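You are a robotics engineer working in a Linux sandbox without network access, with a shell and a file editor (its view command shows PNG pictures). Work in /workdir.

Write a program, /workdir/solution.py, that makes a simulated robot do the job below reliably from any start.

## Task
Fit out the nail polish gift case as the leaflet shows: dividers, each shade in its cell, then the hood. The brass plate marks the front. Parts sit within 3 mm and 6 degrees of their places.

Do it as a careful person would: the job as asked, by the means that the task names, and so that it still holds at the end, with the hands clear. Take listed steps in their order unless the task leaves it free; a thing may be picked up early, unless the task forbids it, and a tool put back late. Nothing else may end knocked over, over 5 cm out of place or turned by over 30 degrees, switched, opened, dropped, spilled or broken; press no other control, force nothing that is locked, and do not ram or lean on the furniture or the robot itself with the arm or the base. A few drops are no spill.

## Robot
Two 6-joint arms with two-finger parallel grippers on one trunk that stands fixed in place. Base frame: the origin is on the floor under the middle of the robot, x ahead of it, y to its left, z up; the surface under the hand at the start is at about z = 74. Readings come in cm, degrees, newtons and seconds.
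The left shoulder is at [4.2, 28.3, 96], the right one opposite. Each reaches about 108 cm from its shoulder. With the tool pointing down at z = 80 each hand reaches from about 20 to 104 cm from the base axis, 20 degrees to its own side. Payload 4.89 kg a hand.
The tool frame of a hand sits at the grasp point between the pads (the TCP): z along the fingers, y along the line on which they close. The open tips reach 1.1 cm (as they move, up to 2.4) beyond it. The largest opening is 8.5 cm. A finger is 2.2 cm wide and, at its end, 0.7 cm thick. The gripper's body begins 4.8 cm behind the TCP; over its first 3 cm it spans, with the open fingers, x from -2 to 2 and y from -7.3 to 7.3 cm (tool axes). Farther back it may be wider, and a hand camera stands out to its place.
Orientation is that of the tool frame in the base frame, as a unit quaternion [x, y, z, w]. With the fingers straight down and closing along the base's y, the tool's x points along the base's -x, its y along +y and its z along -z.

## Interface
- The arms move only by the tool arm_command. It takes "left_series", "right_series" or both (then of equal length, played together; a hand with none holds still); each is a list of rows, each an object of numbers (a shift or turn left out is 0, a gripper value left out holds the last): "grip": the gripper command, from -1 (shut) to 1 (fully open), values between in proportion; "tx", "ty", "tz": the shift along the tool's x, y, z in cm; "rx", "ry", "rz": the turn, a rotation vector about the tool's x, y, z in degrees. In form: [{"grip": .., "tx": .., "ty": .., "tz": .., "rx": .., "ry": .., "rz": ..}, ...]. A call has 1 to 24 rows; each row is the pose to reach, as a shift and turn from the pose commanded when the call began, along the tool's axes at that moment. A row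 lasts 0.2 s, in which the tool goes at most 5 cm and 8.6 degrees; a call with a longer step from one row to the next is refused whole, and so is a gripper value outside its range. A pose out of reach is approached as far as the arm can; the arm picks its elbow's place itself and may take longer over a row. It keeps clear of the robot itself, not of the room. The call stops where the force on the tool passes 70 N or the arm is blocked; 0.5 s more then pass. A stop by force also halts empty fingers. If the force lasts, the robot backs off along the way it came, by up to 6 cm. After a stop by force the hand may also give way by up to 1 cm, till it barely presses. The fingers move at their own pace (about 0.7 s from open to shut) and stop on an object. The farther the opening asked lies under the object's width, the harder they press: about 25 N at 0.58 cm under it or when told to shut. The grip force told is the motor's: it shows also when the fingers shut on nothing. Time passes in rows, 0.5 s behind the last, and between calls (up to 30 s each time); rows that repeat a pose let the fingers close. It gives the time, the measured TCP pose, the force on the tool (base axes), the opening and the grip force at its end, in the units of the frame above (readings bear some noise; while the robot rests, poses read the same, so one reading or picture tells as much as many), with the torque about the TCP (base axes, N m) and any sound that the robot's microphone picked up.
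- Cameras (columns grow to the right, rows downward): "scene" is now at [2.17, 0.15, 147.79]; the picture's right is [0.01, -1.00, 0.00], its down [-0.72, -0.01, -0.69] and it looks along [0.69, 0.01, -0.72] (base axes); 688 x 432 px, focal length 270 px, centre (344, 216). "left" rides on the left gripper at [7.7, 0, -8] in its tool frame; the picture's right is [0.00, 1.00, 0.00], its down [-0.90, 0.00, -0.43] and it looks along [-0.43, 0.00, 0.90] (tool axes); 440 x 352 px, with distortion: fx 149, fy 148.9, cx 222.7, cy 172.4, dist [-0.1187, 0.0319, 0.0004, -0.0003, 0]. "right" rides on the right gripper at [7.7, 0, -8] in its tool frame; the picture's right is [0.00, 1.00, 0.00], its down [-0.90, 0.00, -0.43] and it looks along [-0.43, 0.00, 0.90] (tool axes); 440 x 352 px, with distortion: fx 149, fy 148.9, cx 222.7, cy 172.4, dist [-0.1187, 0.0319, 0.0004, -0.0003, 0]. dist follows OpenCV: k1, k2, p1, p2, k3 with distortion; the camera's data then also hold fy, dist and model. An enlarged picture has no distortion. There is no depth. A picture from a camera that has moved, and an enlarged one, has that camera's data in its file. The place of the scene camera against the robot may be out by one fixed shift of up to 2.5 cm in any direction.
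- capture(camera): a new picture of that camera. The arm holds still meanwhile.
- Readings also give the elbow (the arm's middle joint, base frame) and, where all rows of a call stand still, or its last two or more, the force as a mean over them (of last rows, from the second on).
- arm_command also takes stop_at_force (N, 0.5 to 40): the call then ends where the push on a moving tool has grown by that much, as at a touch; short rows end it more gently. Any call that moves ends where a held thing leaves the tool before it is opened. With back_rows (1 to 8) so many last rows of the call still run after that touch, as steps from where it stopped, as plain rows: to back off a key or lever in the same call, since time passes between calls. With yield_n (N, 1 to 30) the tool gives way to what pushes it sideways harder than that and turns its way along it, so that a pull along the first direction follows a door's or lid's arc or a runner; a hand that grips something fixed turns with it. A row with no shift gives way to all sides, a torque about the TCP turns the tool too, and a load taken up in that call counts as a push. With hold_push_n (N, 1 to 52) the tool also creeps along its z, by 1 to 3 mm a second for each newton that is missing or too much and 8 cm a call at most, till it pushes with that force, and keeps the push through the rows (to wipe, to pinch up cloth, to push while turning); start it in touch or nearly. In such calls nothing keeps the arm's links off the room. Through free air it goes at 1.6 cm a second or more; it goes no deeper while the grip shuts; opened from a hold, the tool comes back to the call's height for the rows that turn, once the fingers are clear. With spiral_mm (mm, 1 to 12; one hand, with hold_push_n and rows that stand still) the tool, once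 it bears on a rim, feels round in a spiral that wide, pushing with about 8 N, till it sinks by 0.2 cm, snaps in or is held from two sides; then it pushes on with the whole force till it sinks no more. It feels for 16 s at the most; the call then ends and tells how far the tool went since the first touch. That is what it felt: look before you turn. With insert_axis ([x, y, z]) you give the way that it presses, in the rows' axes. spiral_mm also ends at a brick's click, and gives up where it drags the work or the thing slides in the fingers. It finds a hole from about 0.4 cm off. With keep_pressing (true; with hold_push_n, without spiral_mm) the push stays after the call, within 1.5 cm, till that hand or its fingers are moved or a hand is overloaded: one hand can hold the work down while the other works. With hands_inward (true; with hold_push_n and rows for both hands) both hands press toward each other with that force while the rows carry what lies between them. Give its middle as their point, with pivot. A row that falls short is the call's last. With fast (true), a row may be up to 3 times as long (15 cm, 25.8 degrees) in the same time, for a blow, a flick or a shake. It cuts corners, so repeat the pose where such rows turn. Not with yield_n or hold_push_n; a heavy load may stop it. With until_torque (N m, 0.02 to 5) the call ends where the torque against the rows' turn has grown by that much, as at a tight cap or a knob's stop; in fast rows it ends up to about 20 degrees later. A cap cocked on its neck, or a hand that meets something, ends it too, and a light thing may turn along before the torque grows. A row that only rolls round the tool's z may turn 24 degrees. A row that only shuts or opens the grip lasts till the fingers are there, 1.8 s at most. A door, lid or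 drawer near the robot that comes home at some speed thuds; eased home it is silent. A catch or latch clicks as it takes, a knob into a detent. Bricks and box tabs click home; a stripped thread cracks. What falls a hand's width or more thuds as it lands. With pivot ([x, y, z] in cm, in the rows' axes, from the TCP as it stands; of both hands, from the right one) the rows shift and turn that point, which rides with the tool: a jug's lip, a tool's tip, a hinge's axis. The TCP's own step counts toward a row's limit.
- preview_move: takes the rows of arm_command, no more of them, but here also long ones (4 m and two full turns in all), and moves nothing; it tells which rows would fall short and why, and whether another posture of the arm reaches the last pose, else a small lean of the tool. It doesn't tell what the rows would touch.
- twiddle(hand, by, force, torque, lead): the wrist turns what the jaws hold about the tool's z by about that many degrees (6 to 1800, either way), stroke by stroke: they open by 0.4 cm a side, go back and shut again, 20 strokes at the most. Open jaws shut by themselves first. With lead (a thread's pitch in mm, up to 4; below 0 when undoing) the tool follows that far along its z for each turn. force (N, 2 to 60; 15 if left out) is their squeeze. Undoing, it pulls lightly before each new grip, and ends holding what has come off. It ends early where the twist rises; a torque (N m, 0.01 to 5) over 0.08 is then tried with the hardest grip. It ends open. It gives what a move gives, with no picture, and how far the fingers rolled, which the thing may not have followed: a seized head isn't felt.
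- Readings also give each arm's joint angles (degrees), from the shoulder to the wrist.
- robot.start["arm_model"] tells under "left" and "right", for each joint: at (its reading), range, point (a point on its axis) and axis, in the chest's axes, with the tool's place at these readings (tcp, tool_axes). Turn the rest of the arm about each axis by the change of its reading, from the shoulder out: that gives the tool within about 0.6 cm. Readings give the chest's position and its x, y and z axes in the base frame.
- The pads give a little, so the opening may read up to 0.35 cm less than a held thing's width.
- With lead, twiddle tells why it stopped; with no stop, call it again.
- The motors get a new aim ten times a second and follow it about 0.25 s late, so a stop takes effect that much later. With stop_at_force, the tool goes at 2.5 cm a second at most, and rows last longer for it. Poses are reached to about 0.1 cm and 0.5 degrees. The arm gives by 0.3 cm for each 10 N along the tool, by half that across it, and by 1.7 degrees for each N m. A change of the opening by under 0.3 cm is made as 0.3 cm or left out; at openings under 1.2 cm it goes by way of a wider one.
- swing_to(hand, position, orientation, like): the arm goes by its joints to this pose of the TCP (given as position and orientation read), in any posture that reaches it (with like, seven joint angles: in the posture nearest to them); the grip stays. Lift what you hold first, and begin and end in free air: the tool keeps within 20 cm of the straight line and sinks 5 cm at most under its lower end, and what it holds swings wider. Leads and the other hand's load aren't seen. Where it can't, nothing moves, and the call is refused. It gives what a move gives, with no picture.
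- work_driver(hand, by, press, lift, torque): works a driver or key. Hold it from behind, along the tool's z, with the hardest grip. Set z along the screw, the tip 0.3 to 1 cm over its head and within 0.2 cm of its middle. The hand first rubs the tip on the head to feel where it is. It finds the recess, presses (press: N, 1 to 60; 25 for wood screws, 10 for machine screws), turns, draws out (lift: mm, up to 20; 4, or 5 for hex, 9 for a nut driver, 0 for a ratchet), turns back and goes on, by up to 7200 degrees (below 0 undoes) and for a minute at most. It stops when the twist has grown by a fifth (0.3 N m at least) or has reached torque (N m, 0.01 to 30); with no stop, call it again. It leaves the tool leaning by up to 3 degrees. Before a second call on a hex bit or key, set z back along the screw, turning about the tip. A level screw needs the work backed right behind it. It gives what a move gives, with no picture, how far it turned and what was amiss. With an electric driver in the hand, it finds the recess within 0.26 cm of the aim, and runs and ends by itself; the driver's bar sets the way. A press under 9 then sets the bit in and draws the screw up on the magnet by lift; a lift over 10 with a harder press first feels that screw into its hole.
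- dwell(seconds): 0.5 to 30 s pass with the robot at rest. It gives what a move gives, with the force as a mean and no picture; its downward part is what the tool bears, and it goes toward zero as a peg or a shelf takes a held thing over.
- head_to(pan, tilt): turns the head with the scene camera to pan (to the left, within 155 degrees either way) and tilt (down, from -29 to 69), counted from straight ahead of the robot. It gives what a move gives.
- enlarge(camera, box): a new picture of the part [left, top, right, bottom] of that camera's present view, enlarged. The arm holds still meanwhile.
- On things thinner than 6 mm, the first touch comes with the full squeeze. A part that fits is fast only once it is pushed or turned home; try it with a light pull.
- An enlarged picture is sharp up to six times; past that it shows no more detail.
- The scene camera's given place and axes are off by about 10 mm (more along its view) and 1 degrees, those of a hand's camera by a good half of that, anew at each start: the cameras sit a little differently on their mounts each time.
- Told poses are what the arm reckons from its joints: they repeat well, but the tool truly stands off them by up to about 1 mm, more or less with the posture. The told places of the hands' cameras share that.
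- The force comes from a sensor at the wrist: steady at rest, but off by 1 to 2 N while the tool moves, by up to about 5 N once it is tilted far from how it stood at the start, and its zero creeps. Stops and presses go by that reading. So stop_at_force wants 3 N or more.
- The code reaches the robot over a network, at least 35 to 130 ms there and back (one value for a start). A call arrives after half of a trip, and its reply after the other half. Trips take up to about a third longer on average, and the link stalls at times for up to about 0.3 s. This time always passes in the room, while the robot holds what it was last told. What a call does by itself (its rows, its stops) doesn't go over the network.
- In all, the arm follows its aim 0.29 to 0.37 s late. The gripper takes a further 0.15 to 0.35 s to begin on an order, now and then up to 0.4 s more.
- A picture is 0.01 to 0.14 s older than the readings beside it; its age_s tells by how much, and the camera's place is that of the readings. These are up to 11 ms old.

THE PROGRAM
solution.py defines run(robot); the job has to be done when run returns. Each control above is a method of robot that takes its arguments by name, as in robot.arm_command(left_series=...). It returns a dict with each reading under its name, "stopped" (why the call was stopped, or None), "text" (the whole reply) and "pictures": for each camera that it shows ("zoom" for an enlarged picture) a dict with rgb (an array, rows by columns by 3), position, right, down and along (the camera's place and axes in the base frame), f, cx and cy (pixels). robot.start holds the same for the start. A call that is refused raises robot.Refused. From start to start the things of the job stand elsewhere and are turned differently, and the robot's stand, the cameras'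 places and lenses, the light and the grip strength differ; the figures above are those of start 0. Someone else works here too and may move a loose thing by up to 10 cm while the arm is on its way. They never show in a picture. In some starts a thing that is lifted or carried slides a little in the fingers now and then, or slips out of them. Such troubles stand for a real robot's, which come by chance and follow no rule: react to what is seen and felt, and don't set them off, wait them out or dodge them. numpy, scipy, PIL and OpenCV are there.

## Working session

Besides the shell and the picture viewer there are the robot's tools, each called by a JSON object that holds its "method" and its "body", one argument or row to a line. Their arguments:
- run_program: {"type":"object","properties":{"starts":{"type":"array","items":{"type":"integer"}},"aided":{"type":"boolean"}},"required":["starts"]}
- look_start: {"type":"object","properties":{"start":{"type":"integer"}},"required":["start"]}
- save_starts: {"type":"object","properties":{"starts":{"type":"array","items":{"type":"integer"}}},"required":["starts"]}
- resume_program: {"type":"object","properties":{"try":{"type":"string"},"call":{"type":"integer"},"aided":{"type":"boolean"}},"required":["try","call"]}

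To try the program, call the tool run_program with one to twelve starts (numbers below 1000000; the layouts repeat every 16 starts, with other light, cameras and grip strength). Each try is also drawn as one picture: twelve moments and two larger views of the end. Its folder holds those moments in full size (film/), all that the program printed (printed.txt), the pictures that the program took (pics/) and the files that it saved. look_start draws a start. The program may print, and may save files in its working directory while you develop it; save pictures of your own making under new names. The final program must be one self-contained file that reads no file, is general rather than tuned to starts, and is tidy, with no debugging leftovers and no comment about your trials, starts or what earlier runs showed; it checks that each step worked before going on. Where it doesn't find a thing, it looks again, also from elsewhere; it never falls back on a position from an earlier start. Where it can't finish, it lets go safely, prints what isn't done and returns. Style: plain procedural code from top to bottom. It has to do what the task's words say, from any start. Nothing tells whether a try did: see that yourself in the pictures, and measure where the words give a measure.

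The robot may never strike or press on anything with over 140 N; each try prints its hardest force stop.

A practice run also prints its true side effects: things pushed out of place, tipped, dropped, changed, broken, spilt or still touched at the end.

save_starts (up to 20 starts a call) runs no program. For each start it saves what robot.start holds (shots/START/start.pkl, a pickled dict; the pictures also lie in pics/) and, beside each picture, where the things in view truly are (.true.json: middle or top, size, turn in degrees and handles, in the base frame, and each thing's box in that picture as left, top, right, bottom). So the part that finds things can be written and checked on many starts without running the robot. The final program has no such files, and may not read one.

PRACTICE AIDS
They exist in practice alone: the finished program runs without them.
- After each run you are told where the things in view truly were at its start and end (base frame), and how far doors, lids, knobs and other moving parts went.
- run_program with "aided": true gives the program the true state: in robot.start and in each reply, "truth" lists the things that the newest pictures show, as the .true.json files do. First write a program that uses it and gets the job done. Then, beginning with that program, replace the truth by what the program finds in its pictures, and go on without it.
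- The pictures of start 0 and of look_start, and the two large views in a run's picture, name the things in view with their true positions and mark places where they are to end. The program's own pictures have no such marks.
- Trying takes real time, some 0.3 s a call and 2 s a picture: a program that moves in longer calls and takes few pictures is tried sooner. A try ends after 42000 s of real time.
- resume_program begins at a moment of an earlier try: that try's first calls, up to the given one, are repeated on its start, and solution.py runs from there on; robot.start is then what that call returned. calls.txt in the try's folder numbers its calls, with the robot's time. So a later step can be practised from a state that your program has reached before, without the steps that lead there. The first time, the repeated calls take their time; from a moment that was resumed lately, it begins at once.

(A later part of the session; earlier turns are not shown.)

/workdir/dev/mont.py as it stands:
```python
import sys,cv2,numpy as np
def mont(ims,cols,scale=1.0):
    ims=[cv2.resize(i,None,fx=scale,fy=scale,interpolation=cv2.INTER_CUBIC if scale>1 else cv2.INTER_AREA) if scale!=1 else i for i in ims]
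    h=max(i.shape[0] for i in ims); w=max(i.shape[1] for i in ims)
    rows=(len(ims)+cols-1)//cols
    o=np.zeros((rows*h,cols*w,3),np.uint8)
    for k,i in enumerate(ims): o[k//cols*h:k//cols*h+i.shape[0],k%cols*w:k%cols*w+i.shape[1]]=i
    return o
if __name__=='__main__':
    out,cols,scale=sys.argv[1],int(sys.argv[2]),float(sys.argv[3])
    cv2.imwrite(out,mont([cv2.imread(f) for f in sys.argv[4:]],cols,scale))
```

```bash
cd /workdir/dev && cat src/c_motion.py src/d_survey.py
```

```text
# ------------------------------------------------------------------ moving

SAFE_HEIGHT, SLIDE = 9.8, 1.8


def command(hand, rows, **options):
    return call("arm_command", **{hand + "_series": rows}, **options)["stopped"]


def follow(hand, poses, **options):
    """Send a hand through these poses; gives the reason if it was stopped."""
    origin = tool(hand)
    for first in range(0, len(poses), 21):
        rows = []
        for T in poses[first:first + 21]:
            step = inverse(origin) @ T
            rows.append(dict(zip(("tx", "ty", "tz", "rx", "ry", "rz"), map(float, np.r_[step[:3, 3], rotvec(step[:3, :3])]))))
        stopped = command(hand, rows, **options)
        if stopped:
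            return stopped
        origin = T
    return None


def unwound_yaw(hand, T):
    """The tool's yaw, counted so that turning from one such yaw to another stays in the wrist's range."""
    _, heading, roll, _ = arm_shape(hand, T)
    return heading + roll + wrap(yaw_of(T) - heading - roll)


def between(hand, A, B, shares):
    yaw_a, yaw_b = unwound_yaw(hand, A), unwound_yaw(hand, B)
    lean = turn(-yaw_a * UP) @ A[:3, :3]
    change = rotvec(lean.T @ turn(-yaw_b * UP) @ B[:3, :3])
    return [pose(A[:3, 3] + s * (B[:3, 3] - A[:3, 3]), turn((yaw_a + s * (yaw_b - yaw_a)) * UP) @ lean @ turn(s * change))
            for s in shares]


def paced(hand, path, stride):
    """Rows along a path of poses that start and end gently and keep within a row's limits."""
    effort = [max(distance_between(A, B) / stride,
                  (abs(unwound_yaw(hand, B) - unwound_yaw(hand, A)) if angle_between(A, B) > 90 else angle_between(A, B)) / 7.5,
                  1e-3) for A, B in zip(path, path[1:])]
    total = np.r_[0, np.cumsum(effort)]
    count = int(total[-1] + 2.5) if total[-1] > 0.5 else 1
    speed = np.minimum(np.minimum(np.arange(1, count + 1), np.arange(count, 0, -1)) / 2.5, 1)
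    rows = []
    for mark in np.cumsum(speed) / speed.sum() * total[-1]:
        i = min(np.searchsorted(total, mark, side="right") - 1, len(effort) - 1)
        rows += between(hand, path[i], path[i + 1], [(mark - total[i]) / effort[i]])
    return rows


def move(hand, *path, stride=3.5):
    """Go straight through these poses, in free air."""
    stopped = follow(hand, paced(hand, [tool(hand), *path], stride))
    if stopped:
        raise Setback(f"the {hand} hand was stopped: {stopped}")


def feel(hand, T, force, stride):
    """Go slowly to T; tells whether a touch, or the loss of the load, stopped the hand on its way."""
    start = tool(hand)
    count = int(max(distance_between(start, T) / stride, angle_between(start, T) / 4)) + 1
    return bool(follow(hand, between(hand, start, T, np.arange(1, count + 1) / count) + [T], stop_at_force=force))


def lower(hand, T, stride=0.5):
    """Go down to T where nothing should be in the way, and draw back if something is."""
    start = tool(hand)
    if feel(hand, T, 6, stride):
        move(hand, start, stride=1.5)
        raise Setback("the hand met something on its way down")


def settle(hand, T, foot, play):
    """Repeat small moves until the load's foot, given in the tool frame, lies as it would with the tool at T."""
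    goal = T @ foot
    for _ in range(10):
        now = tool(hand)
        off = inverse(goal) @ now @ foot
        if angle_between(now, T) > 0.5 or abs(yaw_of(off)) > play[2]:
            follow(hand, [nudged(T, goal, [0, 0, 0, 0, 0, 2.0]), T, T])
        elif np.any(np.abs(off[:2, 3]) > play[:2]):
            there = pose(goal[:3, 3] - (now @ foot)[:3, 3]) @ now
            follow(hand, [nudged(there, goal, [0.25, 0.25, 0.1, 0, 0, 0]), there, there])
        else:
            return


def set_opening(hand, width):
    if abs(opening(hand) - width) > 0.25:
        command(hand, [{"grip": float(np.clip(2 * width / OPEN_WIDTH - 1, -1, 1))}])


def headroom(hand, T):
    """How far the hand at pose T, with its load, is above the height at which it clears all parts."""
    lowest = apply(T, hand_skin(opening(hand))[0])[:, 2].min()
    load = held_by(hand)
    if load:
        lowest = min(lowest, corners(load, T @ inverse(load.grip))[:, 2].min() - SLIDE)
    hood = None if job.hood.hand else pose_of(job.hood)
    return lowest - SAFE_HEIGHT - (job.table if hood is None else max(job.table, hood[2, 3]))


def aloft(hand, T):
    """The nearest pose to T that is above all parts, within reach and clear of the leaflet."""
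    T = raised(T, max(0.0, -headroom(hand, T)))
    leaflet = obstacles(skip=[thing for thing in job.things.values() if thing is not job.leaflet])
    for _ in range(40):
        span, heading, _, _ = arm_shape(hand, T)
        if span < LONGEST_SPAN + 0.1 and clearance(hand, T, opening(hand), leaflet) > 0:
            break
        T = pose(turn(heading * UP) @ [-0.7, 0, 0]) @ T
    return T


def travel(hand, T):
    """Carry the hand over everything to the pose above T; the other hand makes way first."""
    other = HANDS[1 - HANDS.index(hand)]
    if not job.parked[other]:
        park(other)
    job.parked[hand] = False
    cross(hand, T)


def cross(hand, T):
    here = tool(hand)
    clear = raised(here, np.clip(-headroom(hand, here), 0, 3))
    start, end = aloft(hand, clear), aloft(hand, T)
    turning = abs(unwound_yaw(hand, end) - unwound_yaw(hand, start))
    count = int(max(distance_between(start, end) / 5, turning / 15, angle_between(start, end) / 15)) + 1
    move(hand, clear, start, *[aloft(hand, P) for P in between(hand, start, end, np.arange(1, count + 1) / count)])


def park(hand):
    """Take the hand out to its own side, clear of the work and of the head camera's view."""
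    side = -1 if hand == "right" else 1
    cross(hand, pose((42, 54 * side, job.table + 26), pointing_down(40 * side)))
    job.parked[hand] = True


def viewpoints(hand, target, distances):
    """Reachable poses above the parts from which the hand's camera sees the target clear of the fingers."""
    leaflet = [(job.leaflet.T @ LEAFLET_LEAN, SOLIDS["leaflet"])]
    poses = []
    for yaw in range(-180, 180, 20):
        for tilt in (-25, 0, 20, 40):
            R = pointing_down(yaw, tilt)
            for along, aside in ((22, 0), (5, 0), (15, 22), (15, -22)):
                ray = R @ unit(np.array([-np.tan(np.radians(along)), np.tan(np.radians(aside)), 1]))
                for distance in distances:
                    T = pose(target - distance * ray - R @ CAMERA_PLACE[:3, 3], R)
                    if (ray[2] < -0.55 and reachable(hand, T) and headroom(hand, T) > 0
                            and clearance(hand, T, opening(hand), leaflet) > 0.5):
                        poses.append(T)
    return poses


# ------------------------------------------------------------------ looking over the table

TABLE_MIDDLE, TABLE_REACH = np.array([79.0, -6.0]), np.array([40, 66])
ANY_POSE = np.array([2, 2, 1, 1.5, 1.5, 20])

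# The share of its outline that has to lie on edges in a picture for a thing to count as seen.
ENOUGH = {"case": 0.55, "divider": 0.5, "bottle": 0.5, "hood": 0.3}


def open_spots(thing, centre, reach, step):
    """The spots round a place on which a thing could rest: not taken by another, nor seen to be empty."""
    xs, ys = (np.arange(-r, r + step / 2, step) for r in np.broadcast_to(reach, 2))
    spots = grid(centre[0] + xs, centre[1] + ys, [job.table])
    if thing.kind == "divider":
        on_rack = True if job.rack.T is None else gap(spots + UP, job.rack.T, SOLIDS["rack"]) < 0
        spots[:, 2] += RACK_FLOOR * on_rack
    seated = [part for part in job.things.values() if part.seat is not None]
    for T, solids in obstacles(skip=[thing, *seated] + [job.rack] * (thing is not job.case)):
        spots = spots[gap(spots + 0.5 * UP, T, solids) > (1.5 if thing.kind == "divider" else 0.5)]
    for T in thing.not_at:
        spots = spots[np.linalg.norm(spots[:, :2] - T[:2, 3], axis=1) > 2]
    return spots


def search(views, thing, centre=TABLE_MIDDLE, reach=TABLE_REACH, least=0.3):
    """Likely poses of a thing round a place, one for each way it may rest, the likeliest first."""
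    found = []
    for stance in [thing.kind] + ["fallen " + thing.kind] * thing.astray:
        if stance in STANCES:
            spots = open_spots(thing, centre, reach, STANCES[stance][0])
            found.append(best_fit(best_spot(view, stance, thing.paint, spots) for view in views))
    return [T for score, T in sorted(found, key=lambda fit: -fit[0]) if score > least]


def head_views():
    for hand in HANDS:
        if not job.parked[hand]:
            park(hand)
    return [close_view("scene", grid([42, 114], [y - 30, y + 30], [job.table, job.table + 8]), 0) for y in (-40, -8, 24)]


def hover_over(hand, place):
    """Bring the hand high over a place, its camera on the robot's side."""
    heading = np.degrees(np.arctan2(*(place - job.shoulder[hand])[1::-1]))
    R = pointing_down(heading)
    travel(hand, pose(place + R @ [6, 0, -24], R))


def lookouts():
    """Sets of pictures of the table: first from the head, then from the hands, here and there over it."""
    yield head_views()
    for hand, side in (("right", -1), ("left", 1)):
        for x, y in ((62, 38), (84, 32), (86, 8), (62, 10)):
            hover_over(hand, np.array([x, side * y, job.table]))
            yield [wide_view(hand)]


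def alike(thing, T):
    """Of the poses in which a standing thing looks as it does at T, the nearest to its last one."""
    if thing.T is None or T[2, 2] < 0.9:
        return T
    period = 180 if thing.kind == "divider" else 90
    return T @ upright(0, 0, 0, period * round(wrap(yaw_of(thing.T) - yaw_of(T)) / period))


def locate(thing):
    """Look for a thing all over the table."""
    for views in lookouts():
        for T in search(views, thing):
            thing.T = alike(thing, T)
            return
    thing.not_at = []
    raise Setback(f"the {thing.name} is not in sight")


def find_leaflet():
    view = close_view("scene", grid([96, 122], [-36, 32], [job.table, job.table + 28]), 0)
    score, T = best_spot(view, "leaflet", "paper", grid(np.arange(85, 120), np.arange(-35, 25), [job.table]))
    if score < 0.3:
        raise Setback("the leaflet is not in sight")
    job.leaflet.T = refine(view, job.leaflet, T, 1.5, [2, 2, 1.5, 1, 1, 10])[1]


def survey(views):
    """Find the parts in the head camera's pictures, and the rack that holds the dividers."""
    for thing in job.parts:
        thing.T = None
    for thing in sorted(job.parts, key=lambda part: part.paint in ("white", "rose", "cream")):
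        thing.T = next(iter(search(views, thing)), None)
    racked = [thing.T for thing in job.parts if thing.kind == "divider" and thing.T is not None]
    if racked:
        job.rack.T = upright(*np.mean([T[:2, 3] for T in racked], axis=0), job.table, yaw_of(racked[0]))


def fit_anew(view, thing, T, spread):
    """Fit a thing's outline where a search has shown it roughly."""
    if thing.kind in ("bottle", "hood") and T[2, 2] > 0.9:
        return refine_any_yaw(view, thing, T, 0.7, spread)
    return refine(view, thing, T, 0.5 if thing.kind == "divider" else 1.0, spread)


def sight(hand, thing, spread=STANDING):
    """Measure a loose thing with a hand's camera, looking round if it has moved; gives the picture or None."""
    guesses = [thing.T]
    for attempt in range(2):
        if attempt:
            guesses = search([wide_view(hand)], thing, thing.T[:2, 3], 15, 0.2)
        for guess in guesses:
            view = close_view(hand, corners(thing, guess), 2.0 + 2.0 * thing.astray)
            share, T = refine(view, thing, guess, 0.5, spread)
            if share < ENOUGH[thing.kind] + 0.2:
                near = search([view], thing, corners(thing, guess).mean(0), 2.4 + 2.0 * thing.astray, 0.15) or [guess]
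                share, T = best_fit([(share, T)] + [fit_anew(view, thing, rough, spread) for rough in near])
            if thing.kind == "divider":
                # Its long edges fit anywhere along it, so its ends are sought from several places.
                share, T = best_fit(refine(view, thing, T @ upright(x, 0, 0), 0.5, spread) for x in (0, -0.8, 0.8, -1.6, 1.6))
            if share > ENOUGH[thing.kind]:
                thing.T = alike(thing, T)
                return view
    return None


# ------------------------------------------------------------------ the cameras and the case's front

def facing(camera_place, wall):
    """The sine of the angle at which a camera sees a wall of the case."""
    return -unit(apply(inverse(wall), camera_place) - [0, -6.46, 1.1])[..., 1]


def walls():
    return [job.case.T @ upright(0, 0, 0, 90 * quarter) for quarter in range(4)]


def varied_viewpoints(hand):
    """Poses that show the case from each side that can be reached, and at several leans."""
    poses = viewpoints(hand, job.case.T[:3, 3] + 2 * UP, (22, 27))
    if not poses:
        raise Setback(f"the {hand} hand cannot get a view of the case")
    cameras = np.array([T @ CAMERA_PLACE for T in poses])
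    chosen = {int(np.minimum(facing(cameras[:, :3, 3], wall), 0.62).argmax()) for wall in walls()}
    while len(chosen) < min(7, len(poses)):
        apart = [min(angle_between(camera, cameras[i]) + 2 * distance_between(camera, cameras[i]) for i in chosen)
                 for camera in cameras]
        chosen.add(int(np.argmax(apart)))
    return sorted((poses[i] for i in chosen), key=lambda T: unwound_yaw(hand, T))


def adjust_mount(camera, sightings, mount_spread, case_spread):
    """Correct a camera's place, and the case's, so that all sightings agree; gives the support of each."""
    case, first = job.case, upright(*job.case.T[:2, 3], job.table, yaw_of(job.case.T))
    marks = [edge_marks(view, case, T, 0.1) for view, T in sightings]
    if not all(marks):
        raise Setback("the case's outline is too faint")
    x = np.zeros(12)
    for tolerance in (1.0, 0.3, 0.1, 0.03, 0.02):
        if tolerance == 0.02:
            marks = [edge_marks(view, case, case.T, 0.1) or old for (view, _), old in zip(sightings, marks)]

        def errors(x):
            T, mount = first @ pose(x[:3], turn(x[3:6])), pose(x[6:9], turn(x[9:]))
            return np.concatenate([misfit(m, T, mount) for m in marks])

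        x = solve(errors, x, np.r_[case_spread, mount_spread], tolerance, 6e4 * len(marks))
        case.T, job.mount[camera] = first @ pose(x[:3], turn(x[3:6])), pose(x[6:9], turn(x[9:]))
    return [support(m, case.T) for m in marks]


def study_case(hand):
    """Look at the case from all round to learn how the hand's camera sits; gives the pictures."""
    hover_over(hand, job.case.T[:3, 3])
    if not sight(hand, job.case, ANY_POSE):
        job.case.not_at.append(job.case.T)
        raise Setback("the case is not where it seemed to be")
    sightings = []
    for T in varied_viewpoints(hand):
        travel(hand, T)
        view = sight(hand, job.case, ANY_POSE)
        if view:
            sightings.append((view, job.case.T))
            job.case.T = upright(*job.case.T[:2, 3], job.table, yaw_of(job.case.T))
    if len(sightings) < 3:
        raise Setback("the case was seen from too few sides")
    shares = adjust_mount(hand, sightings, [0.6] * 6, [3, 3, 0.3, 0.1, 0.1, 10])
    if np.sort(shares)[1] < 0.45 or min(shares) < 0.1:
        job.mount[hand] = np.eye(4)
        raise Setback("the views of the case do not agree")
    job.heights[hand] = job.case.T[2, 3]
    job.table = np.mean(list(job.heights.values()))
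    return [view for view, _ in sightings]


def align_head_camera(views):
    """Correct the head camera's place so that it shows the case where the hands saw it."""
    share, T, view = best_fit([(0.0, None, None)] + [
        (*refine(view, job.case, alike(job.case, T), 1.0, ANY_POSE), view)
        for view in views for T in search([view], job.case, job.case.T[:2, 3], 6)])
    if share < ENOUGH["case"] - 0.2:
        raise Setback("the head camera does not show the case where the hands saw it")
    adjust_mount("scene", [(view, T)], [1.3, 1.3, 1.8, 1, 1, 1], [1e-3] * 6)


def turn_to_front(views):
    """Turn the case's frame so that its front is the wall with the brass plate."""
    def yellowness(view, wall, xs):
        points = apply(wall, grid(xs, [-6.5], [0.85, 1.1, 1.35]))
        pixels = project(view, points)[0]
        red, green, blue = sample(view.rgb, pixels)[in_picture(view, pixels) & ~hidden(view, points, job.case)].T
        return np.median((green - blue) / np.maximum(red - blue, 0.03)) if len(red) > 11 else np.nan

    evidence = []
    for wall in walls():
        seen = [yellowness(view, wall, np.linspace(-1.9, 1.9, 10)) - yellowness(view, wall, [-5, -4.4, -3.8, -3.2, 3.2, 3.8, 4.4, 5])
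                for view in views if facing(eye(view)[:3, 3], wall) > 0.3]
        evidence.append(np.nanmedian(seen) if np.isfinite(seen).any() else 0.15)
    second, best = np.sort(evidence)[-2:]
    if best < 0.15 or best - second < 0.06:
        raise Setback("the brass plate is not in sight")
    job.case.T = walls()[int(np.argmax(evidence))]


def get_bearings():
    """Find the case and its front, learn how the cameras sit, and find the parts."""
    for thing in job.parts + [job.rack]:
        thing.T = None
    for hand in HANDS:
        park(hand)
    find_leaflet()
    locate(job.case)
    close_ups = study_case("right") + study_case("left")
    views = head_views()
    align_head_camera(views)
    find_leaflet()
    survey(views)
    turn_to_front(close_ups + views)
```

```bash
cd /workdir/dev && cat src/e_plan.py src/z_dev.py
```

```text
# ------------------------------------------------------------------ choosing a grip

# For each kind of part:
#   width, wide, ajar: the opening when it is held, before it is taken, and to let it go
#   xs, z, yaws, tilt: where the pads may sit on it, how the tool may be turned, and its best lean
#   turns: the turns that leave it the same
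#   lift, hover, rim: heights above its seat: clear of its neighbours, for lining up, and where it enters
#   play: how far it may be off when it enters (x, y, yaw); slack: how far it may have slid in the fingers
HOLDS = {
    "divider": SimpleNamespace(width=0.4, wide=2.0, ajar=1.3, xs=(0, -0.3, 0.3, -3.7, 3.7), z=2.3, yaws=(0, 180), tilt=10,
                               turns=(0, 180), lift=4.4, hover=4.4, rim=2.6, play=np.array([0.08, 0.04, 0.35]), slack=1.0),
    "bottle": SimpleNamespace(width=1.5, wide=3.2, ajar=2.3, xs=(0,), z=6.0, yaws=range(0, 360, 15), tilt=0,
                              turns=(0, 90, 180, 270), lift=7.0, hover=5.3, rim=2.6, play=np.array([0.11, 0.11, 1.2]), slack=2.25),
    "hood": SimpleNamespace(width=2.2, wide=3.9, ajar=3.2, xs=(0,), z=8.25, yaws=range(0, 360, 15), tilt=0,
                            turns=(0, 90, 180, 270), lift=7.0, hover=2.6, rim=1.0, play=np.array([0.08, 0.08, 0.4]), slack=0.3),
}
PAD = 1.1


def grips(thing, source):
    """Ways to hold a thing that rests at this pose: the tool's pose in its frame, and how awkward each is."""
    hold = HOLDS[thing.kind]

    def grip(x, z, yaw, tilt):
        return backed(pose((x, 0, z), pointing_down(yaw, tilt)), fingertip(hold.width) - PAD)

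    if source[2, 2] < 0.9:
        return [(grip(0.45, hold.z, 180, tilt), abs(tilt + 45) / 10) for tilt in (-45, -35, -55)]
    return [(grip(x, hold.z + PAD * (np.cos(np.radians(tilt)) + abs(np.sin(np.radians(tilt))) - 1), yaw, tilt),
             abs(tilt - hold.tilt) / (12 if tilt > hold.tilt else 6) + abs(x))
            for tilt in (0, 10, -12, 22, -24, 34, 45) for yaw in hold.yaws for x in hold.xs]


def strain(hand, thing, T):
    """How near its limits the arm is when it lifts or lowers a thing at tool pose T; None beyond them."""
    poses = T, raised(T, HOLDS[thing.kind].lift)
    if not all(reachable(hand, P) for P in poses):
        return None
    return max(0.0, arm_shape(hand, poses[1])[0] - 77.5) / 3


def roomy(hand, thing, T, width, others):
    return all(clearance(hand, P, w, others) > 0 for P, w in ((T, width), (T, HOLDS[thing.kind].width), (raised(T, 1.5), width)))


def choose_grip(thing, source, goal):
    """The best hand and grip for taking a thing from one pose to another; None if there is none."""
    hold = HOLDS[thing.kind]
    options = []
    for hand in HANDS:
        here = tool(hand)
        for grip, cost in grips(thing, source):
            take = source @ grip
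            start = strain(hand, thing, take)
            if start is None:
                continue
            cost += start + angle_between(here, take) / 120 + (0.6 if job.parked[hand] else 0)
            cost += sum(plan.hand == hand and angle_between(plan.take, take) < 25 for plan in thing.failed)
            for quarter in hold.turns:
                put = goal @ upright(0, 0, 0, quarter) @ grip
                end = strain(hand, thing, put)
                if end is not None:
                    turning = abs(unwound_yaw(hand, put) - unwound_yaw(hand, take))
                    options.append(SimpleNamespace(cost=cost + end + turning / 200, hand=hand, grip=grip, take=take, put=put))
    others = obstacles(skip=[thing])
    for plan in sorted(options, key=lambda option: option.cost):
        if (roomy(plan.hand, thing, plan.take, hold.wide, others) and roomy(plan.hand, thing, plan.put, hold.ajar, others)
                and clearance(plan.hand, backed(plan.take, 3), hold.wide, others) > 0):
            return plan
    return None


def choose_turn(thing, goal):
    """The goal, turned in the way that suits the hand which holds the thing; None if it cannot get there."""
    hand, hold, others = thing.hand, HOLDS[thing.kind], obstacles()
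    options = []
    for quarter in hold.turns:
        turned = goal @ upright(0, 0, 0, quarter)
        put = turned @ thing.grip
        end = strain(hand, thing, put)
        if end is not None and roomy(hand, thing, put, hold.ajar, others):
            options.append((end + abs(unwound_yaw(hand, put) - unwound_yaw(hand, tool(hand))) / 200, turned))
    return min(options, key=lambda option: option[0])[1] if options else None


def free_spots(thing):
    """Bare places on the table where a thing could stand, the handiest first."""
    spots = grid(np.arange(50, 90, 3), np.arange(-56, 42, 3), [job.table])
    room = np.min([gap(spots + UP, T, solids) for T, solids in obstacles(skip=[thing])], axis=0)
    size = np.linalg.norm(SOLIDS[thing.kind][0, 3:5])
    spots = spots[(room > size + 3.5) & (gap(spots + UP, job.case.T, SOLIDS["case"]) > size + 6)]
    return [upright(*spot) for spot in spots[np.argsort(np.linalg.norm(spots[:, :2] - [64, -4], axis=1))]]


def plan_pick(thing, goal):
    """A hand and grip that take the thing to its goal, or else to a place from which the next grip can."""
    plan = choose_grip(thing, thing.T, goal)
    for spot in [] if plan else free_spots(thing)[:8]:
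        plan = plan or choose_grip(thing, spot, goal) and choose_grip(thing, thing.T, spot)
    if not plan:
        raise Setback("no hand can take it from where it is")
    return plan


# ---- DEV TAIL
import pickle, time, traceback
np.set_printoptions(suppress=True, precision=2, linewidth=170)
_D = SimpleNamespace(n=0, log=open('dev.txt', 'w'), truth={}, calls=0, stop=None)
def _say(*a):
    print(f"[{_D.calls} t{job.reading['time_s']:.0f}]", *a, file=_D.log, flush=True)
def _p(T):
    return 'None' if T is None else f"{T[:3,3]} yaw {yaw_of(T):.2f} tilt {np.degrees(np.arccos(min(1,abs(T[2,2])))):.2f}"
class _R:
    def __init__(s, r): s.r = r; s.start = r.start; s.Refused = r.Refused
    def __getattr__(s, k):
        def f(**kw):
            o = getattr(s.r, k)(**kw); _D.calls += 1
            if o.get('stopped'): _say('   STOP', k, o['stopped'][:100], [o.get(h + '_wrist_force') for h in HANDS if h + '_series' in kw])
            for l in o.get('text', '').split('\n'):
                if any(w in l for w in ('sound', 'heard', 'thud', 'click', 'spiral', 'short')) and 'truth' not in l: _say('   TEXT', l[:150])
            if o.get('truth') and k in ('enlarge', 'capture'):
                _D.now = list(o['truth']); job.reading.update(o)
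                held = [x for x in job.things.values() if x.hand]; ts = list(o['truth'])
                for x in held:
                    mine = [t for t in ts if x.kind in t['name'] and (x.kind != 'bottle' or x.paint in t['name'])]
                    mid = np.array([0, 0, {'divider': 1.5, 'bottle': 3.73, 'hood': 4.4}[x.kind]]); P = pose_of(x)
                    if mine:
                        t = min(mine, key=lambda t: np.linalg.norm(apply(P, mid) - t['centre'])); ts.remove(t)
                        _D.held = t['centre'] - apply(P, mid)
                        _say('   TRUE held', t['name'], 'true-est', _D.held, 'dyaw', round(wrap(t['yaw'] - yaw_of(P), 90), 1), 'tilt', t['tilt'])
                for t in ts:
                    c = np.array(t['centre']); prev = _D.truth.setdefault(t['name'], [])
                    if prev and min(np.linalg.norm(c - q) for q in prev) > 0.15: _say('   TRUE moved', t['name'], c, t['yaw'], t['tilt'], 'from', prev[-1])
                    if not prev or min(np.linalg.norm(c - q) for q in prev) > 0.15: prev.append(c)
            return o
        return f
def _rel(o, thing):
    t = [t for t in getattr(_D, 'now', []) if t['name'] == 'gift case']
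    if t and thing.hand and hasattr(_D, 'held'):
        e = _D.held - (np.array(t[0]['centre']) - apply(job.case.T, [0, 0, 1.6]))
        _say('  REL', thing.kind, thing.hand, 'tool-frame', *np.round(turn(-yaw_of(tool(thing.hand)) * UP) @ e, 3), 'tilt', round(np.degrees(np.arcsin(tool(thing.hand)[2, 0]))))
def _overlay(view, thing, T):
    im = np.clip(view.rgb[:, :, ::-1] * 150, 0, 255).astype(np.uint8).copy()
    m = edge_marks(view, thing, T, 0.08)
    for p in project(view, apply(T, outline(view, thing, T)[0]))[0]: cv2.circle(im, tuple(np.round(p * 16).astype(int)), 12, (255, 255, 0), -1, cv2.LINE_AA, 4)
    for p in (m.pixels if m else []): cv2.circle(im, tuple(np.round(p * 16).astype(int)), 12, (0, 0, 255), -1, cv2.LINE_AA, 4)
    return im
def _wrap(name, after=None, before=None):
    f = globals()[name]
    def g(*a, **k):
        if before: before(*a, **k)
        o = f(*a, **k)
        if after: after(o, *a, **k)
        return o
    globals()[name] = g
def _state(tag):
    d = {k: v for k, v in vars(job).items() if k not in ('robot', 'skins', 'reading')}
    d['reading'] = {k: v for k, v in job.reading.items() if k != 'pictures'}
    d['truth'] = getattr(_D, 'now', None)
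    pickle.dump(d, open(f'state_{_D.calls:04d}_{tag}.pkl', 'wb'))
def _mv(view, picture, camera):
    view.n = _D.calls
    pickle.dump((picture, camera), open(f'view_{_D.calls:04d}.pkl', 'wb')); _state('v')
def _ref(o, view, thing, T, window, *a, **k):
    if window != 0.7 or o[0] > 0.5: _say('     refine', getattr(thing, 'name', thing.kind), f'v{view.n} w{window} share {o[0]:.2f}', _p(o[1]), 'shift', (o[1] - T)[:3, 3], round(wrap(yaw_of(o[1]) - yaw_of(T)), 2))
    _D.view = view
def _shot(view, thing, tag=''):
    cv2.imwrite(f'o_{view.n:04d}_{thing.kind}{tag}.jpg', _overlay(view, thing, pose_of(thing)))
_wrap('make_view', _mv); _wrap('refine', _ref)
_wrap('best_spot', lambda o, view, stance, paint, *a: (view.camera != 'scene' or o[0] > 0.15) and _say('     scan', stance, paint, f'v{view.n} {o[0]:.2f}', _p(o[1])))
_wrap('sight', lambda o, hand, thing, *a: (_say('  sight', hand, thing.name, bool(o), _p(thing.T)), o and _shot(o, thing)))
_wrap('measure_divider', lambda o, thing, view: (_say('  grip foot in tool', inverse(thing.grip)[:3, 3], 'w', view.width), _shot(view, thing, '_held')))
_wrap('adjust_mount', lambda o, cam, *a: _say('MOUNT', cam, job.mount[cam][:3, 3], rotvec(job.mount[cam][:3, :3]), np.array(o), 'case', _p(job.case.T)))
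_wrap('survey', lambda o, *a: _say('SURVEY', '; '.join(f"{t.name} {None if t.T is None else t.T[:2,3].round(1)}" for t in job.parts + [job.rack])))
_wrap('turn_to_front', lambda o, *a: _say('FRONT', _p(job.case.T)))
_wrap('plan_pick', lambda o, thing, *a: _say('  plan', thing.name, o.hand, _p(o.take), 'cost', round(o.cost, 2)))
_wrap('feel', lambda o, hand, T, *a: o and _say('  touch', round(distance_between(T, tool(hand)), 2), job.reading[hand + '_wrist_force'], _p(tool(hand))))
_wrap('settle', lambda o, hand, T, foot, play: _say('  settled', (inverse(T @ foot) @ tool(hand) @ foot)[:3, 3], round(yaw_of(inverse(T @ foot) @ tool(hand) @ foot), 2)))
_wrap('close_on', lambda o, hand, thing: _say('  closed', opening(hand), job.reading[hand + '_gripper_force'], job.reading[hand + '_wrist_force']))
_wrap('check_below', _rel)
_wrap('shades_show', lambda o, view: _say('  shades', o))
_wrap('press_home', lambda o, thing, seat: _say('HOME' if o else 'MISS', thing.name, (inverse(job.case.T @ seat) @ pose_of(thing))[:3, 3]))
_wrap('seen_in_seat', lambda o, hand, thing: (_say('SEAT', thing.name, o), _shot(_D.view, thing, '_seat')))
_wrap('set_down', lambda o, thing: _say('DOWN', thing.name, _p(thing.T)))
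_wrap('fit_part', None, lambda thing, *a: (_state('part'), _say('BEGIN', thing.name)))
_print = print
def print(*a, **k):
    _print(*a, **k)
    if 'file' not in k: _say('PRINT', *a)
_run = run
def run(robot):
    try: _run(_R(robot))
    except Exception: print(traceback.format_exc())
```

```bash
cd /workdir/dev && cat src/f_job.py
```

```text
# ------------------------------------------------------------------ taking a part

LOOK_BACK, LAST_LOOK = 6.0, 3.2
CASE_ON_TABLE = np.array([2, 2, 0.06, 0.1, 0.1, 20])


def holding(thing):
    return abs(opening(thing.hand) - HOLDS[thing.kind].width) < 0.25


def lose(thing):
    thing.hand, thing.seat, thing.T, thing.astray = None, None, None, True


def approach(thing, goal):
    """Bring a hand over the thing and measure it from there; gives the plan for taking it."""
    thing.plan = plan_pick(thing, goal)
    for _ in range(4):
        hand = thing.plan.hand
        set_opening(hand, HOLDS[thing.kind].wide)
        travel(hand, backed(thing.plan.take, LOOK_BACK))
        if not sight(hand, thing):
            thing.not_at.append(thing.T)
            lose(thing)
            raise Setback("it is not where it was")
        thing.plan = plan_pick(thing, goal)
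        look = aloft(hand, backed(thing.plan.take, LOOK_BACK))
        if thing.plan.hand == hand and distance_between(tool(hand), look) < 2.5 and angle_between(tool(hand), look) < 20:
            return thing.plan
    raise Setback("no grip suits it")


def case_in_place(hand):
    """Measure the case from where the hand is; gives the picture, or None if the case has moved."""
    before = job.case.T
    view = sight(hand, job.case, CASE_ON_TABLE)
    if not view:
        locate(job.case)
    return view if distance_between(job.case.T, before) < 1 and angle_between(job.case.T, before) < 5 else None


def close_on(hand, thing):
    """Shut the fingers on the thing that stands between them, which centres it, and lift it."""
    hold, grip = HOLDS[thing.kind], inverse(thing.T) @ tool(hand)
    command(hand, [{"grip": -1.0}])
    if abs(opening(hand) - hold.width) > 0.25:
        set_opening(hand, hold.wide)
        raise Setback("the fingers did not shut on it")
    pads = apply(grip, [0, 0, fingertip(opening(hand)) - PAD])
    if thing.kind == "divider":
        grip = upright(0, -pads[1], 0) @ nudged(grip, pose(pads), [0, 0, 0, 0, 0, -wrap(yaw_of(grip), 180)])
    else:
        grip = pose(-(pads @ grip[:3, 1]) * grip[:3, 1]) @ grip
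    thing.hand, thing.grip = hand, grip
    move(hand, raised(tool(hand), 1.0), raised(tool(hand), hold.lift), stride=1.5)


def pick(thing, seat):
    plan = approach(thing, job.case.T @ seat)
    hand = plan.hand
    if thing is job.hood and distance_between(plan.put @ inverse(plan.grip), job.case.T @ seat) < 1:
        # The hood's glass will veil the case, so the case is measured now, from where the hand will be.
        travel(hand, raised(plan.put, HOLDS["hood"].hover))
        if not case_in_place(hand):
            raise Setback("the case has moved")
        travel(hand, backed(plan.take, LOOK_BACK))
    lower(hand, backed(plan.take, LAST_LOOK))
    if not sight(hand, thing) or distance_between(thing.T @ plan.grip, plan.take) > 0.6:
        raise Setback("it has moved")
    take = thing.T @ plan.grip
    move(hand, backed(take, LAST_LOOK - 0.3))
    lower(hand, take, 0.4)
    close_on(hand, thing)


# ------------------------------------------------------------------ placing a part

# Shifts, in units of the play, with which a part that meets the rim of its seat is tried again.
PECKS = ((0, 0), (0, 1), (0, -1), (1, 0), (-1, 0), (0, 0), (1, 1), (-1, -1), (1, -1), (-1, 1))


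def let_go(thing):
    hand, thing.T = thing.hand, pose_of(thing)
    set_opening(hand, HOLDS[thing.kind].ajar)
    thing.hand = None
    cross(hand, tool(hand))


def set_down(thing):
    """Stand the held thing on a bare place of the table."""
    hand = thing.hand
    for spot in free_spots(thing):
        goal = choose_turn(thing, spot)
        if goal is not None:
            travel(hand, goal @ thing.grip)
            lower(hand, raised(goal @ thing.grip, HOLDS[thing.kind].lift))
            if not feel(hand, raised(goal @ thing.grip, -0.8), 5, 0.25) or not holding(thing):
                raise Setback("it did not come down on the table")
            let_go(thing)
            thing.T = upright(*thing.T[:2, 3], job.table, yaw_of(thing.T))
            return
    raise Setback("there is no room to set it down")


def shades_show(view):
    """Whether the bottles' caps show their shades where they should; this works through the hood."""
    bottles = [part for part in job.parts if part.kind == "bottle" and part.paint != "white"]
    colours = sample(view.rgb, project(view, np.array([apply(pose_of(part), 7.46 * UP) for part in bottles]))[0])
    hues = cv2.cvtColor(colours[None], cv2.COLOR_RGB2HSV)[0, :, 0]
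    return np.sum(np.abs(wrap(hues - [PAINTS[part.paint][0] for part in bottles])) < 22) >= 5


def measure_divider(thing, view):
    """Learn how a held divider lies across the fingers; how far it reaches out is known from taking it."""
    T = view.tool @ inverse(thing.grip)
    share, seen = refine(view, thing, T, 0.25, [0.1, 0.03, 1e-3, 1e-3, 1e-3, 0.15], T)
    off = inverse(T) @ seen
    if share > ENOUGH["divider"] and abs(off[1, 3]) < 0.12:
        thing.grip = inverse(upright(0, off[1, 3], 0, yaw_of(off))) @ thing.grip


def measure_hood(view):
    """Learn how far the hood has turned about its round knob in the fingers."""
    T = view.tool @ inverse(job.hood.grip)
    share, seen = best_fit(refine(view, job.hood, T @ upright(0, 0, 0, yaw), 0.4, [0.04, 0.04, 0.1, 0.2, 0.2, 4], T)
                           for yaw in (0, -5, 5))
    if share > 0.45:
        job.hood.grip = upright(0, 0, 0, -yaw_of(inverse(T) @ seen)) @ job.hood.grip


def check_below(thing):
    """Make sure that the thing is still in the fingers, and the case still under it."""
    if not holding(thing):
        raise Setback("it has slipped out of the fingers")
    if thing is job.hood:
        view = close_view(thing.hand, corners(job.case), 4.0)
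        if not shades_show(view):
            set_down(thing)
            raise Setback("the case has moved")
        measure_hood(view)
        return
    view = case_in_place(thing.hand)
    if not view:
        raise Setback("the case has moved")
    if thing.kind == "divider":
        measure_divider(thing, view)


def press_home(thing, seat):
    """Line the thing up over its seat and lower it by touch; tells whether it has come to rest in it."""
    hand, hold = thing.hand, HOLDS[thing.kind]
    aim = job.case.T @ seat @ upright(*(hold.play[:2] * PECKS[thing.misses % len(PECKS)]), hold.hover)
    settle(hand, aim @ thing.grip, inverse(thing.grip), 0.45 * hold.play)
    touched = (feel(hand, raised(tool(hand), hold.rim - 0.4 - hold.hover), 5, 0.1)
               or feel(hand, raised(tool(hand), -hold.rim - 0.4), 6, 0.2))
    short = (inverse(job.case.T @ seat) @ pose_of(thing))[2, 3]
    if touched and holding(thing) and -0.4 < short < hold.slack:
        return True
    move(hand, raised(tool(hand), hold.hover - short), stride=1.0)
    return False


def seen_in_seat(hand, thing):
    """Look whether the thing has stayed in its seat now that the fingers are off it."""
    T = pose_of(thing)
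    share, seen = refine(close_view(hand, corners(thing), 2.0), KNOB if thing is job.hood else thing, T, 0.5)
    return share > 0.2 and distance_between(seen, T) < 0.45


def insert(thing, seat):
    hand, hold = thing.hand, HOLDS[thing.kind]
    goal = choose_turn(thing, job.case.T @ seat)
    if goal is None:
        set_down(thing)
        raise Setback("it has to be taken anew to reach its seat")
    seat = inverse(job.case.T) @ goal
    travel(hand, goal @ thing.grip)
    check_below(thing)
    for height in sorted({hold.lift, hold.hover}, reverse=True):
        lower(hand, raised(job.case.T @ seat @ thing.grip, height))
    for _ in range(5):
        check_below(thing)
        if press_home(thing, seat):
            let_go(thing)
            thing.seat = seat
            if not seen_in_seat(hand, thing):
                thing.seat = None
                raise Setback("it does not show in its seat")
            return
        thing.misses += 1
    set_down(thing)
    raise Setback("it does not go into its seat")


# ------------------------------------------------------------------ the job

def steps():
    """The leaflet's steps: each part with its kind, its paint and its seat in the case."""
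    yield "back pink divider", "divider", "rose", upright(0, GROOVE, CASE_FLOOR)
    yield "front pink divider", "divider", "rose", upright(0, -GROOVE, CASE_FLOOR)
    yield "left cream divider", "divider", "cream", upright(-GROOVE, 0, CASE_FLOOR, 90)
    yield "right cream divider", "divider", "cream", upright(GROOVE, 0, CASE_FLOOR, 90)
    for row in range(3):
        for column in (2, 1, 0):
            shade = SHADES[3 * row + column]
            yield shade + " polish", "bottle", shade, upright(CELL * (column - 1), CELL * (1 - row), CASE_FLOOR)
    yield "hood", "hood", "brass", upright(0, 0, CASE_LEDGE)


def prepare(robot):
    start = robot.start
    job.robot, job.reading, job.things, job.skins = robot, dict(start), {}, {}
    job.table, job.heights = 74.0, {}
    job.shoulder = {hand: np.add(start["chest position"], start["arm_model"][hand]["point"][0]) for hand in HANDS}
    job.parked = dict.fromkeys(HANDS, False)
    job.mount = {camera: np.eye(4) for camera in (*HANDS, "scene")}
    job.lens = {hand: lens(start["pictures"][hand], hand) for hand in HANDS}
    job.case = add_thing("case", "case", "wood")
    job.leaflet = add_thing("leaflet", "leaflet", "paper")
    job.rack = add_thing("rack", "rack", None)
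    job.parts = [add_thing(name, kind, paint) for name, kind, paint, _ in steps()]
    job.hood = job.things["hood"]
    call("head_to", pan=-4, tilt=44)
    job.lens["scene"] = lens(call("capture", camera="scene")["pictures"]["scene"], "scene")


def fit_part(thing, seat):
    try:
        if not thing.hand:
            if thing.T is None:
                locate(thing)
            pick(thing, seat)
        insert(thing, seat)
    except Setback:
        if thing.plan:
            thing.failed.append(thing.plan)
            thing.plan = None
        if thing.hand and not holding(thing):
            lose(thing)
        raise


def persist(what, tries, step, *arguments):
    """Try a step until it works; tells whether it did."""
    for _ in range(tries):
        try:
            step(*arguments)
            return True
        except Setback as setback:
            print(f"{what}: {setback}")
    return False


def run(robot):
    prepare(robot)
    if persist("looking over the table", 4, get_bearings):
        for name, _, _, seat in steps():
            if not persist(name, 10, fit_part, job.things[name], seat):
                break
    for hand in HANDS:
        if held_by(hand):
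            persist("setting down", 3, set_down, held_by(hand))
        if not job.parked[hand]:
            persist("drawing back", 3, park, hand)
    left = [part.name for part in job.parts if part.seat is None]
    print("Not done: " + ", ".join(left) if left else "The gift case is fitted out.")
```

```bash
cd /workdir/dev && cat t_base.py ed.py summ.sh && ls ../runs | tail -14 && grep -n "" ../runs/013_start19/dev.txt | sed -n '/BEGIN back pink/,$p' | head -50 | cut -c1-210
```

```text
import sys,pickle,time
sys.path.insert(0,'/workdir/dev')
from mont import mont
import glob
src=''.join(open(f).read() for f in sorted(glob.glob('/workdir/dev/src/[a-y]_*.py')))
exec(compile(src,'sol','exec'))
np.set_printoptions(suppress=True,linewidth=170,precision=2)
def overlay(view,items,s=1.5,hand=False):
    im=np.clip(view.rgb[:,:,::-1]*150,0,255).astype(np.uint8); im=cv2.resize(im,None,fx=s,fy=s,interpolation=cv2.INTER_CUBIC)
    def dot(p,c):
        if abs(p).max()<5000: cv2.circle(im,tuple(np.round(((p+.5)*s-.5)*16).astype(int)),14,c,-1,cv2.LINE_AA,4)
    for th,T in items:
        m=edge_marks(view,th,T,0.1)
        for p in project(view,apply(T,outline(view,th,T)[0]))[0]: dot(p,(255,255,0))
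        if m:
            for p in m.pixels: dot(p,(0,0,255))
    if hand:
        for b in hand_solids(view.width)[:-2]:
            uv=project(view,apply(view.tool,b[:3]+grid(*[np.linspace(-1,1,5)]*3)*b[3:6]))[0]
            h=cv2.convexHull(np.clip(uv*s,-3000,3000).astype(np.int32)); cv2.polylines(im,[h],True,(0,255,0),1)
    return im
def load(run,n):
    d=f'/workdir/runs/{run}/'
    vars(job).update(pickle.load(open(d+f'state_{n:04d}_v.pkl','rb'))); job.skins={}
    return make_view(*pickle.load(open(d+f'view_{n:04d}.pkl','rb')))
def raw(run,n):
    return pickle.load(open(f'/workdir/runs/{run}/view_{n:04d}.pkl','rb'))[0]['rgb'][:,:,::-1].copy()
def sub(f,old,new,count=1):
    p='/workdir/dev/src/'+f+'.py'; s=open(p).read()
    assert old in s,(f,old[:60]); open(p,'w').write(s.replace(old,new) if count==0 else s.replace(old,new,count))
def block(f,a,b,new):
    p='/workdir/dev/src/'+f+'.py'; s=open(p).read()
    i=s.index(a); j=s.index(b,i+1) if b else len(s); open(p,'w').write(s[:i]+new+s[j:])
#!/bin/bash
for d in /workdir/runs/$1_start*; do echo "== $(basename $d) $(tail -1 $d/dev.txt | cut -c1-60)"; grep -E "PRINT|MISS|DOWN|STOP.*(force|block)|TRUE moved" $d/dev.txt | grep -v "fitted out" | grep -vE "STOP.*(touch|grown|as was asked)" | grep -v "TRUE moved" | cut -c1-170 | head -${2:-20}; done
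Run 011 (5,8,10,12,13): new f_job works; final park dragged the case by the seated hood knob (11 cm high) -> safe height must follow.
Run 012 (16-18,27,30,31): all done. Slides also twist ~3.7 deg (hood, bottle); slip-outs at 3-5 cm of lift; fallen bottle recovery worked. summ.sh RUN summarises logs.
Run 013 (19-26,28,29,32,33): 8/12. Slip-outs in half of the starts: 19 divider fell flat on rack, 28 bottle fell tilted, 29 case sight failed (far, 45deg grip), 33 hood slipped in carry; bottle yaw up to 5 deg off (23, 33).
012_start30
012_start31
013_start19
013_start20
013_start21
013_start22
013_start23
013_start24
013_start25
013_start26
013_start28
013_start29
013_start32
013_start33
111:[54 t85] BEGIN back pink divider
112:[54 t85]   plan back pink divider right [ 70.35 -32.15  78.38] yaw -92.00 tilt 10.00 cost 1.46
113:[57 t97]      refine back pink divider v57 w0.5 share 0.98 [ 70.53 -32.    74.64] yaw 90.03 tilt 0.00 shift [ 0.17 -0.07  0.  ] 2.03
114:[57 t97]      refine back pink divider v57 w0.5 share 0.98 [ 70.53 -31.99  74.65] yaw 90.03 tilt 0.00 shift [-0.    0.01  0.  ] 0.0
115:[57 t97]      refine back pink divider v57 w0.5 share 0.90 [ 70.53 -32.74  74.64] yaw 90.03 tilt 0.00 shift [0.   0.06 0.  ] -0.0
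116:[57 t97]      refine back pink divider v57 w0.5 share 0.90 [ 70.53 -31.2   74.65] yaw 90.04 tilt 0.00 shift [0. 0. 0.] 0.0
117:[57 t97]      refine back pink divider v57 w0.5 share 0.83 [ 70.53 -33.49  74.64] yaw 90.03 tilt 0.00 shift [-0.    0.11  0.  ] -0.0
118:[57 t97]      refine back pink divider v57 w0.5 share 0.83 [ 70.53 -30.4   74.65] yaw 90.04 tilt 0.00 shift [0. 0. 0.] 0.01
119:[57 t97]   sight right back pink divider True [ 70.53 -31.99  74.65] yaw 90.03 tilt 0.00
120:[57 t97]   plan back pink divider right [ 70.53 -32.21  78.39] yaw -89.97 tilt 10.00 cost 0.42
121:[59 t100]      refine back pink divider v59 w0.5 share 1.00 [ 70.52 -31.95  74.65] yaw 90.02 tilt 0.00 shift [-0.01  0.04  0.01] -0.01
122:[59 t100]      refine back pink divider v59 w0.5 share 1.00 [ 70.52 -31.95  74.66] yaw 90.02 tilt 0.01 shift [ 0.   -0.    0.01] 0.0
123:[59 t100]      refine back pink divider v59 w0.5 share 0.94 [ 70.52 -32.29  74.65] yaw 90.01 tilt 0.01 shift [-0.    0.46  0.  ] -0.01
124:[59 t100]      refine back pink divider v59 w0.5 share 0.89 [ 70.52 -31.04  74.65] yaw 90.05 tilt 0.01 shift [0.   0.11 0.  ] 0.02
125:[59 t100]      refine back pink divider v59 w0.5 share 0.87 [ 70.52 -33.12  74.65] yaw 89.99 tilt 0.00 shift [-0.    0.43  0.  ] -0.03
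126:[59 t100]      refine back pink divider v59 w0.5 share 0.85 [ 70.52 -30.23  74.65] yaw 90.08 tilt 0.00 shift [-0.    0.12  0.  ] 0.06
127:[59 t100]   sight right back pink divider True [ 70.52 -31.95  74.66] yaw 90.02 tilt 0.01
128:[63 t105]    STOP arm_command stopped in row 5 (right hand): the held thing left the tool; the commanded pose is now the measured  [[-0.3, 0.5, -0.5]]
129:[63 t107] PRINT back pink divider: the right hand was stopped: stopped in row 5 (right hand): the held thing left the tool; the commanded pose is now the measured one
130:[63 t107] BEGIN back pink divider
131:[65 t110]    TRUE moved pink divider [ 72.3 -31.5  75.3] -90.0 110 from [ 74.5 -32.   76.1]
132:[67 t110]      scan divider rose v65 0.72 [ 70.85 -30.8   74.64] yaw 88.00 tilt 0.00
133:[67 t110]      scan divider rose v66 0.72 [ 70.83 -30.88  74.64] yaw 88.00 tilt 0.00
134:[67 t110]      scan divider rose v67 0.39 [76.12 -0.25 74.04] yaw 172.00 tilt 0.00
135:[67 t110]   plan back pink divider right [ 70.84 -30.65  78.38] yaw 88.00 tilt 10.00 cost 2.09
136:[70 t117]      refine back pink divider v70 w0.5 share 0.46 [ 70.96 -31.44  74.64] yaw 89.99 tilt 0.00 shift [ 0.12 -0.56 -0.  ] 1.99
137:[70 t117]      scan divider rose v70 0.74 [ 71.12 -31.21  74.64] yaw 88.00 tilt 0.00
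138:[70 t117]      refine back pink divider v70 w0.5 share 0.45 [ 70.96 -31.44  74.64] yaw 89.99 tilt 0.00 shift [-0.16 -0.23 -0.  ] 1.99
139:[70 t117]      refine back pink divider v70 w0.5 share 0.45 [ 70.96 -31.44  74.64] yaw 90.00 tilt 0.00 shift [-0.  0. -0.] 0.01
140:[70 t117]      refine back pink divider v70 w0.5 share 0.46 [ 70.96 -32.22  74.64] yaw 89.98 tilt 0.00 shift [0.   0.02 0.  ] -0.01
141:[70 t117]      refine back pink divider v70 w0.5 share 0.41 [ 70.96 -30.64  74.64] yaw 89.96 tilt 0.00 shift [-0. -0.  0.] -0.02
142:[70 t117]      refine back pink divider v70 w0.5 share 0.46 [ 70.96 -32.22  74.64] yaw 89.97 tilt 0.00 shift [0.   0.81 0.  ] -0.01
143:[70 t117]      refine back pink divider v70 w0.5 share 0.37 [ 70.96 -29.84  74.64] yaw 89.90 tilt 0.00 shift [ 0. -0.  0.] -0.08
144:[71 t117]      scan divider rose v71 0.73 [ 71.08 -31.25  74.64] yaw 92.00 tilt 0.00
145:[72 t117]      refine back pink divider v72 w0.5 share 0.46 [ 70.96 -31.44  74.64] yaw 89.92 tilt 0.00 shift [-0.13 -0.19 -0.  ] -2.08
146:[72 t117]      scan divider rose v72 0.75 [ 71.18 -31.48  74.64] yaw 92.00 tilt 0.00
147:[72 t117]      refine back pink divider v72 w0.5 share 0.46 [ 70.96 -31.44  74.64] yaw 89.92 tilt 0.00 shift [-0.23  0.04 -0.  ] -2.08
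148:[72 t117]      refine back pink divider v72 w0.5 share 0.46 [ 70.96 -31.44  74.64] yaw 89.92 tilt 0.00 shift [-0.  0. -0.] -0.0
149:[72 t117]      refine back pink divider v72 w0.5 share 0.45 [ 70.96 -32.25  74.64] yaw 89.96 tilt 0.00 shift [-0. -0.  0.] 0.04
150:[72 t117]      refine back pink divider v72 w0.5 share 0.41 [ 70.96 -30.71  74.64] yaw 89.90 tilt 0.00 shift [-0.   -0.07  0.  ] -0.02
151:[72 t117]      refine back pink divider v72 w0.5 share 0.45 [ 70.96 -32.25  74.64] yaw 89.96 tilt 0.00 shift [0.  0.8 0. ] 0.04
152:[72 t117]      refine back pink divider v72 w0.5 share 0.38 [ 70.96 -29.84  74.64] yaw 89.83 tilt 0.00 shift [ 0. -0.  0.] -0.08
153:[72 t117]   sight right back pink divider False [ 70.83 -30.88  74.64] yaw 88.00 tilt 0.00
154:[72 t117] PRINT back pink divider: it is not where it was
155:[72 t117] BEGIN back pink divider
156:[76 t123]      scan divider rose v74 0.51 [ 71.32 -33.36  74.64] yaw 96.00 tilt 0.00
157:[76 t123]      scan divider rose v75 0.53 [ 70.88 -33.    74.64] yaw 96.00 tilt 0.00
158:[76 t123]      scan divider rose v76 0.39 [76.17 -0.33 74.04] yaw 172.00 tilt 0.00
159:[76 t123]   plan back pink divider right [ 70.9  -33.22  78.38] yaw -84.00 tilt 10.00 cost 2.35
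160:[78 t127]      refine back pink divider v78 w0.5 share 0.39 [ 70.98 -33.    74.64] yaw 90.10 tilt 0.00 shift [0.11 0.   0.  ] -5.9
```

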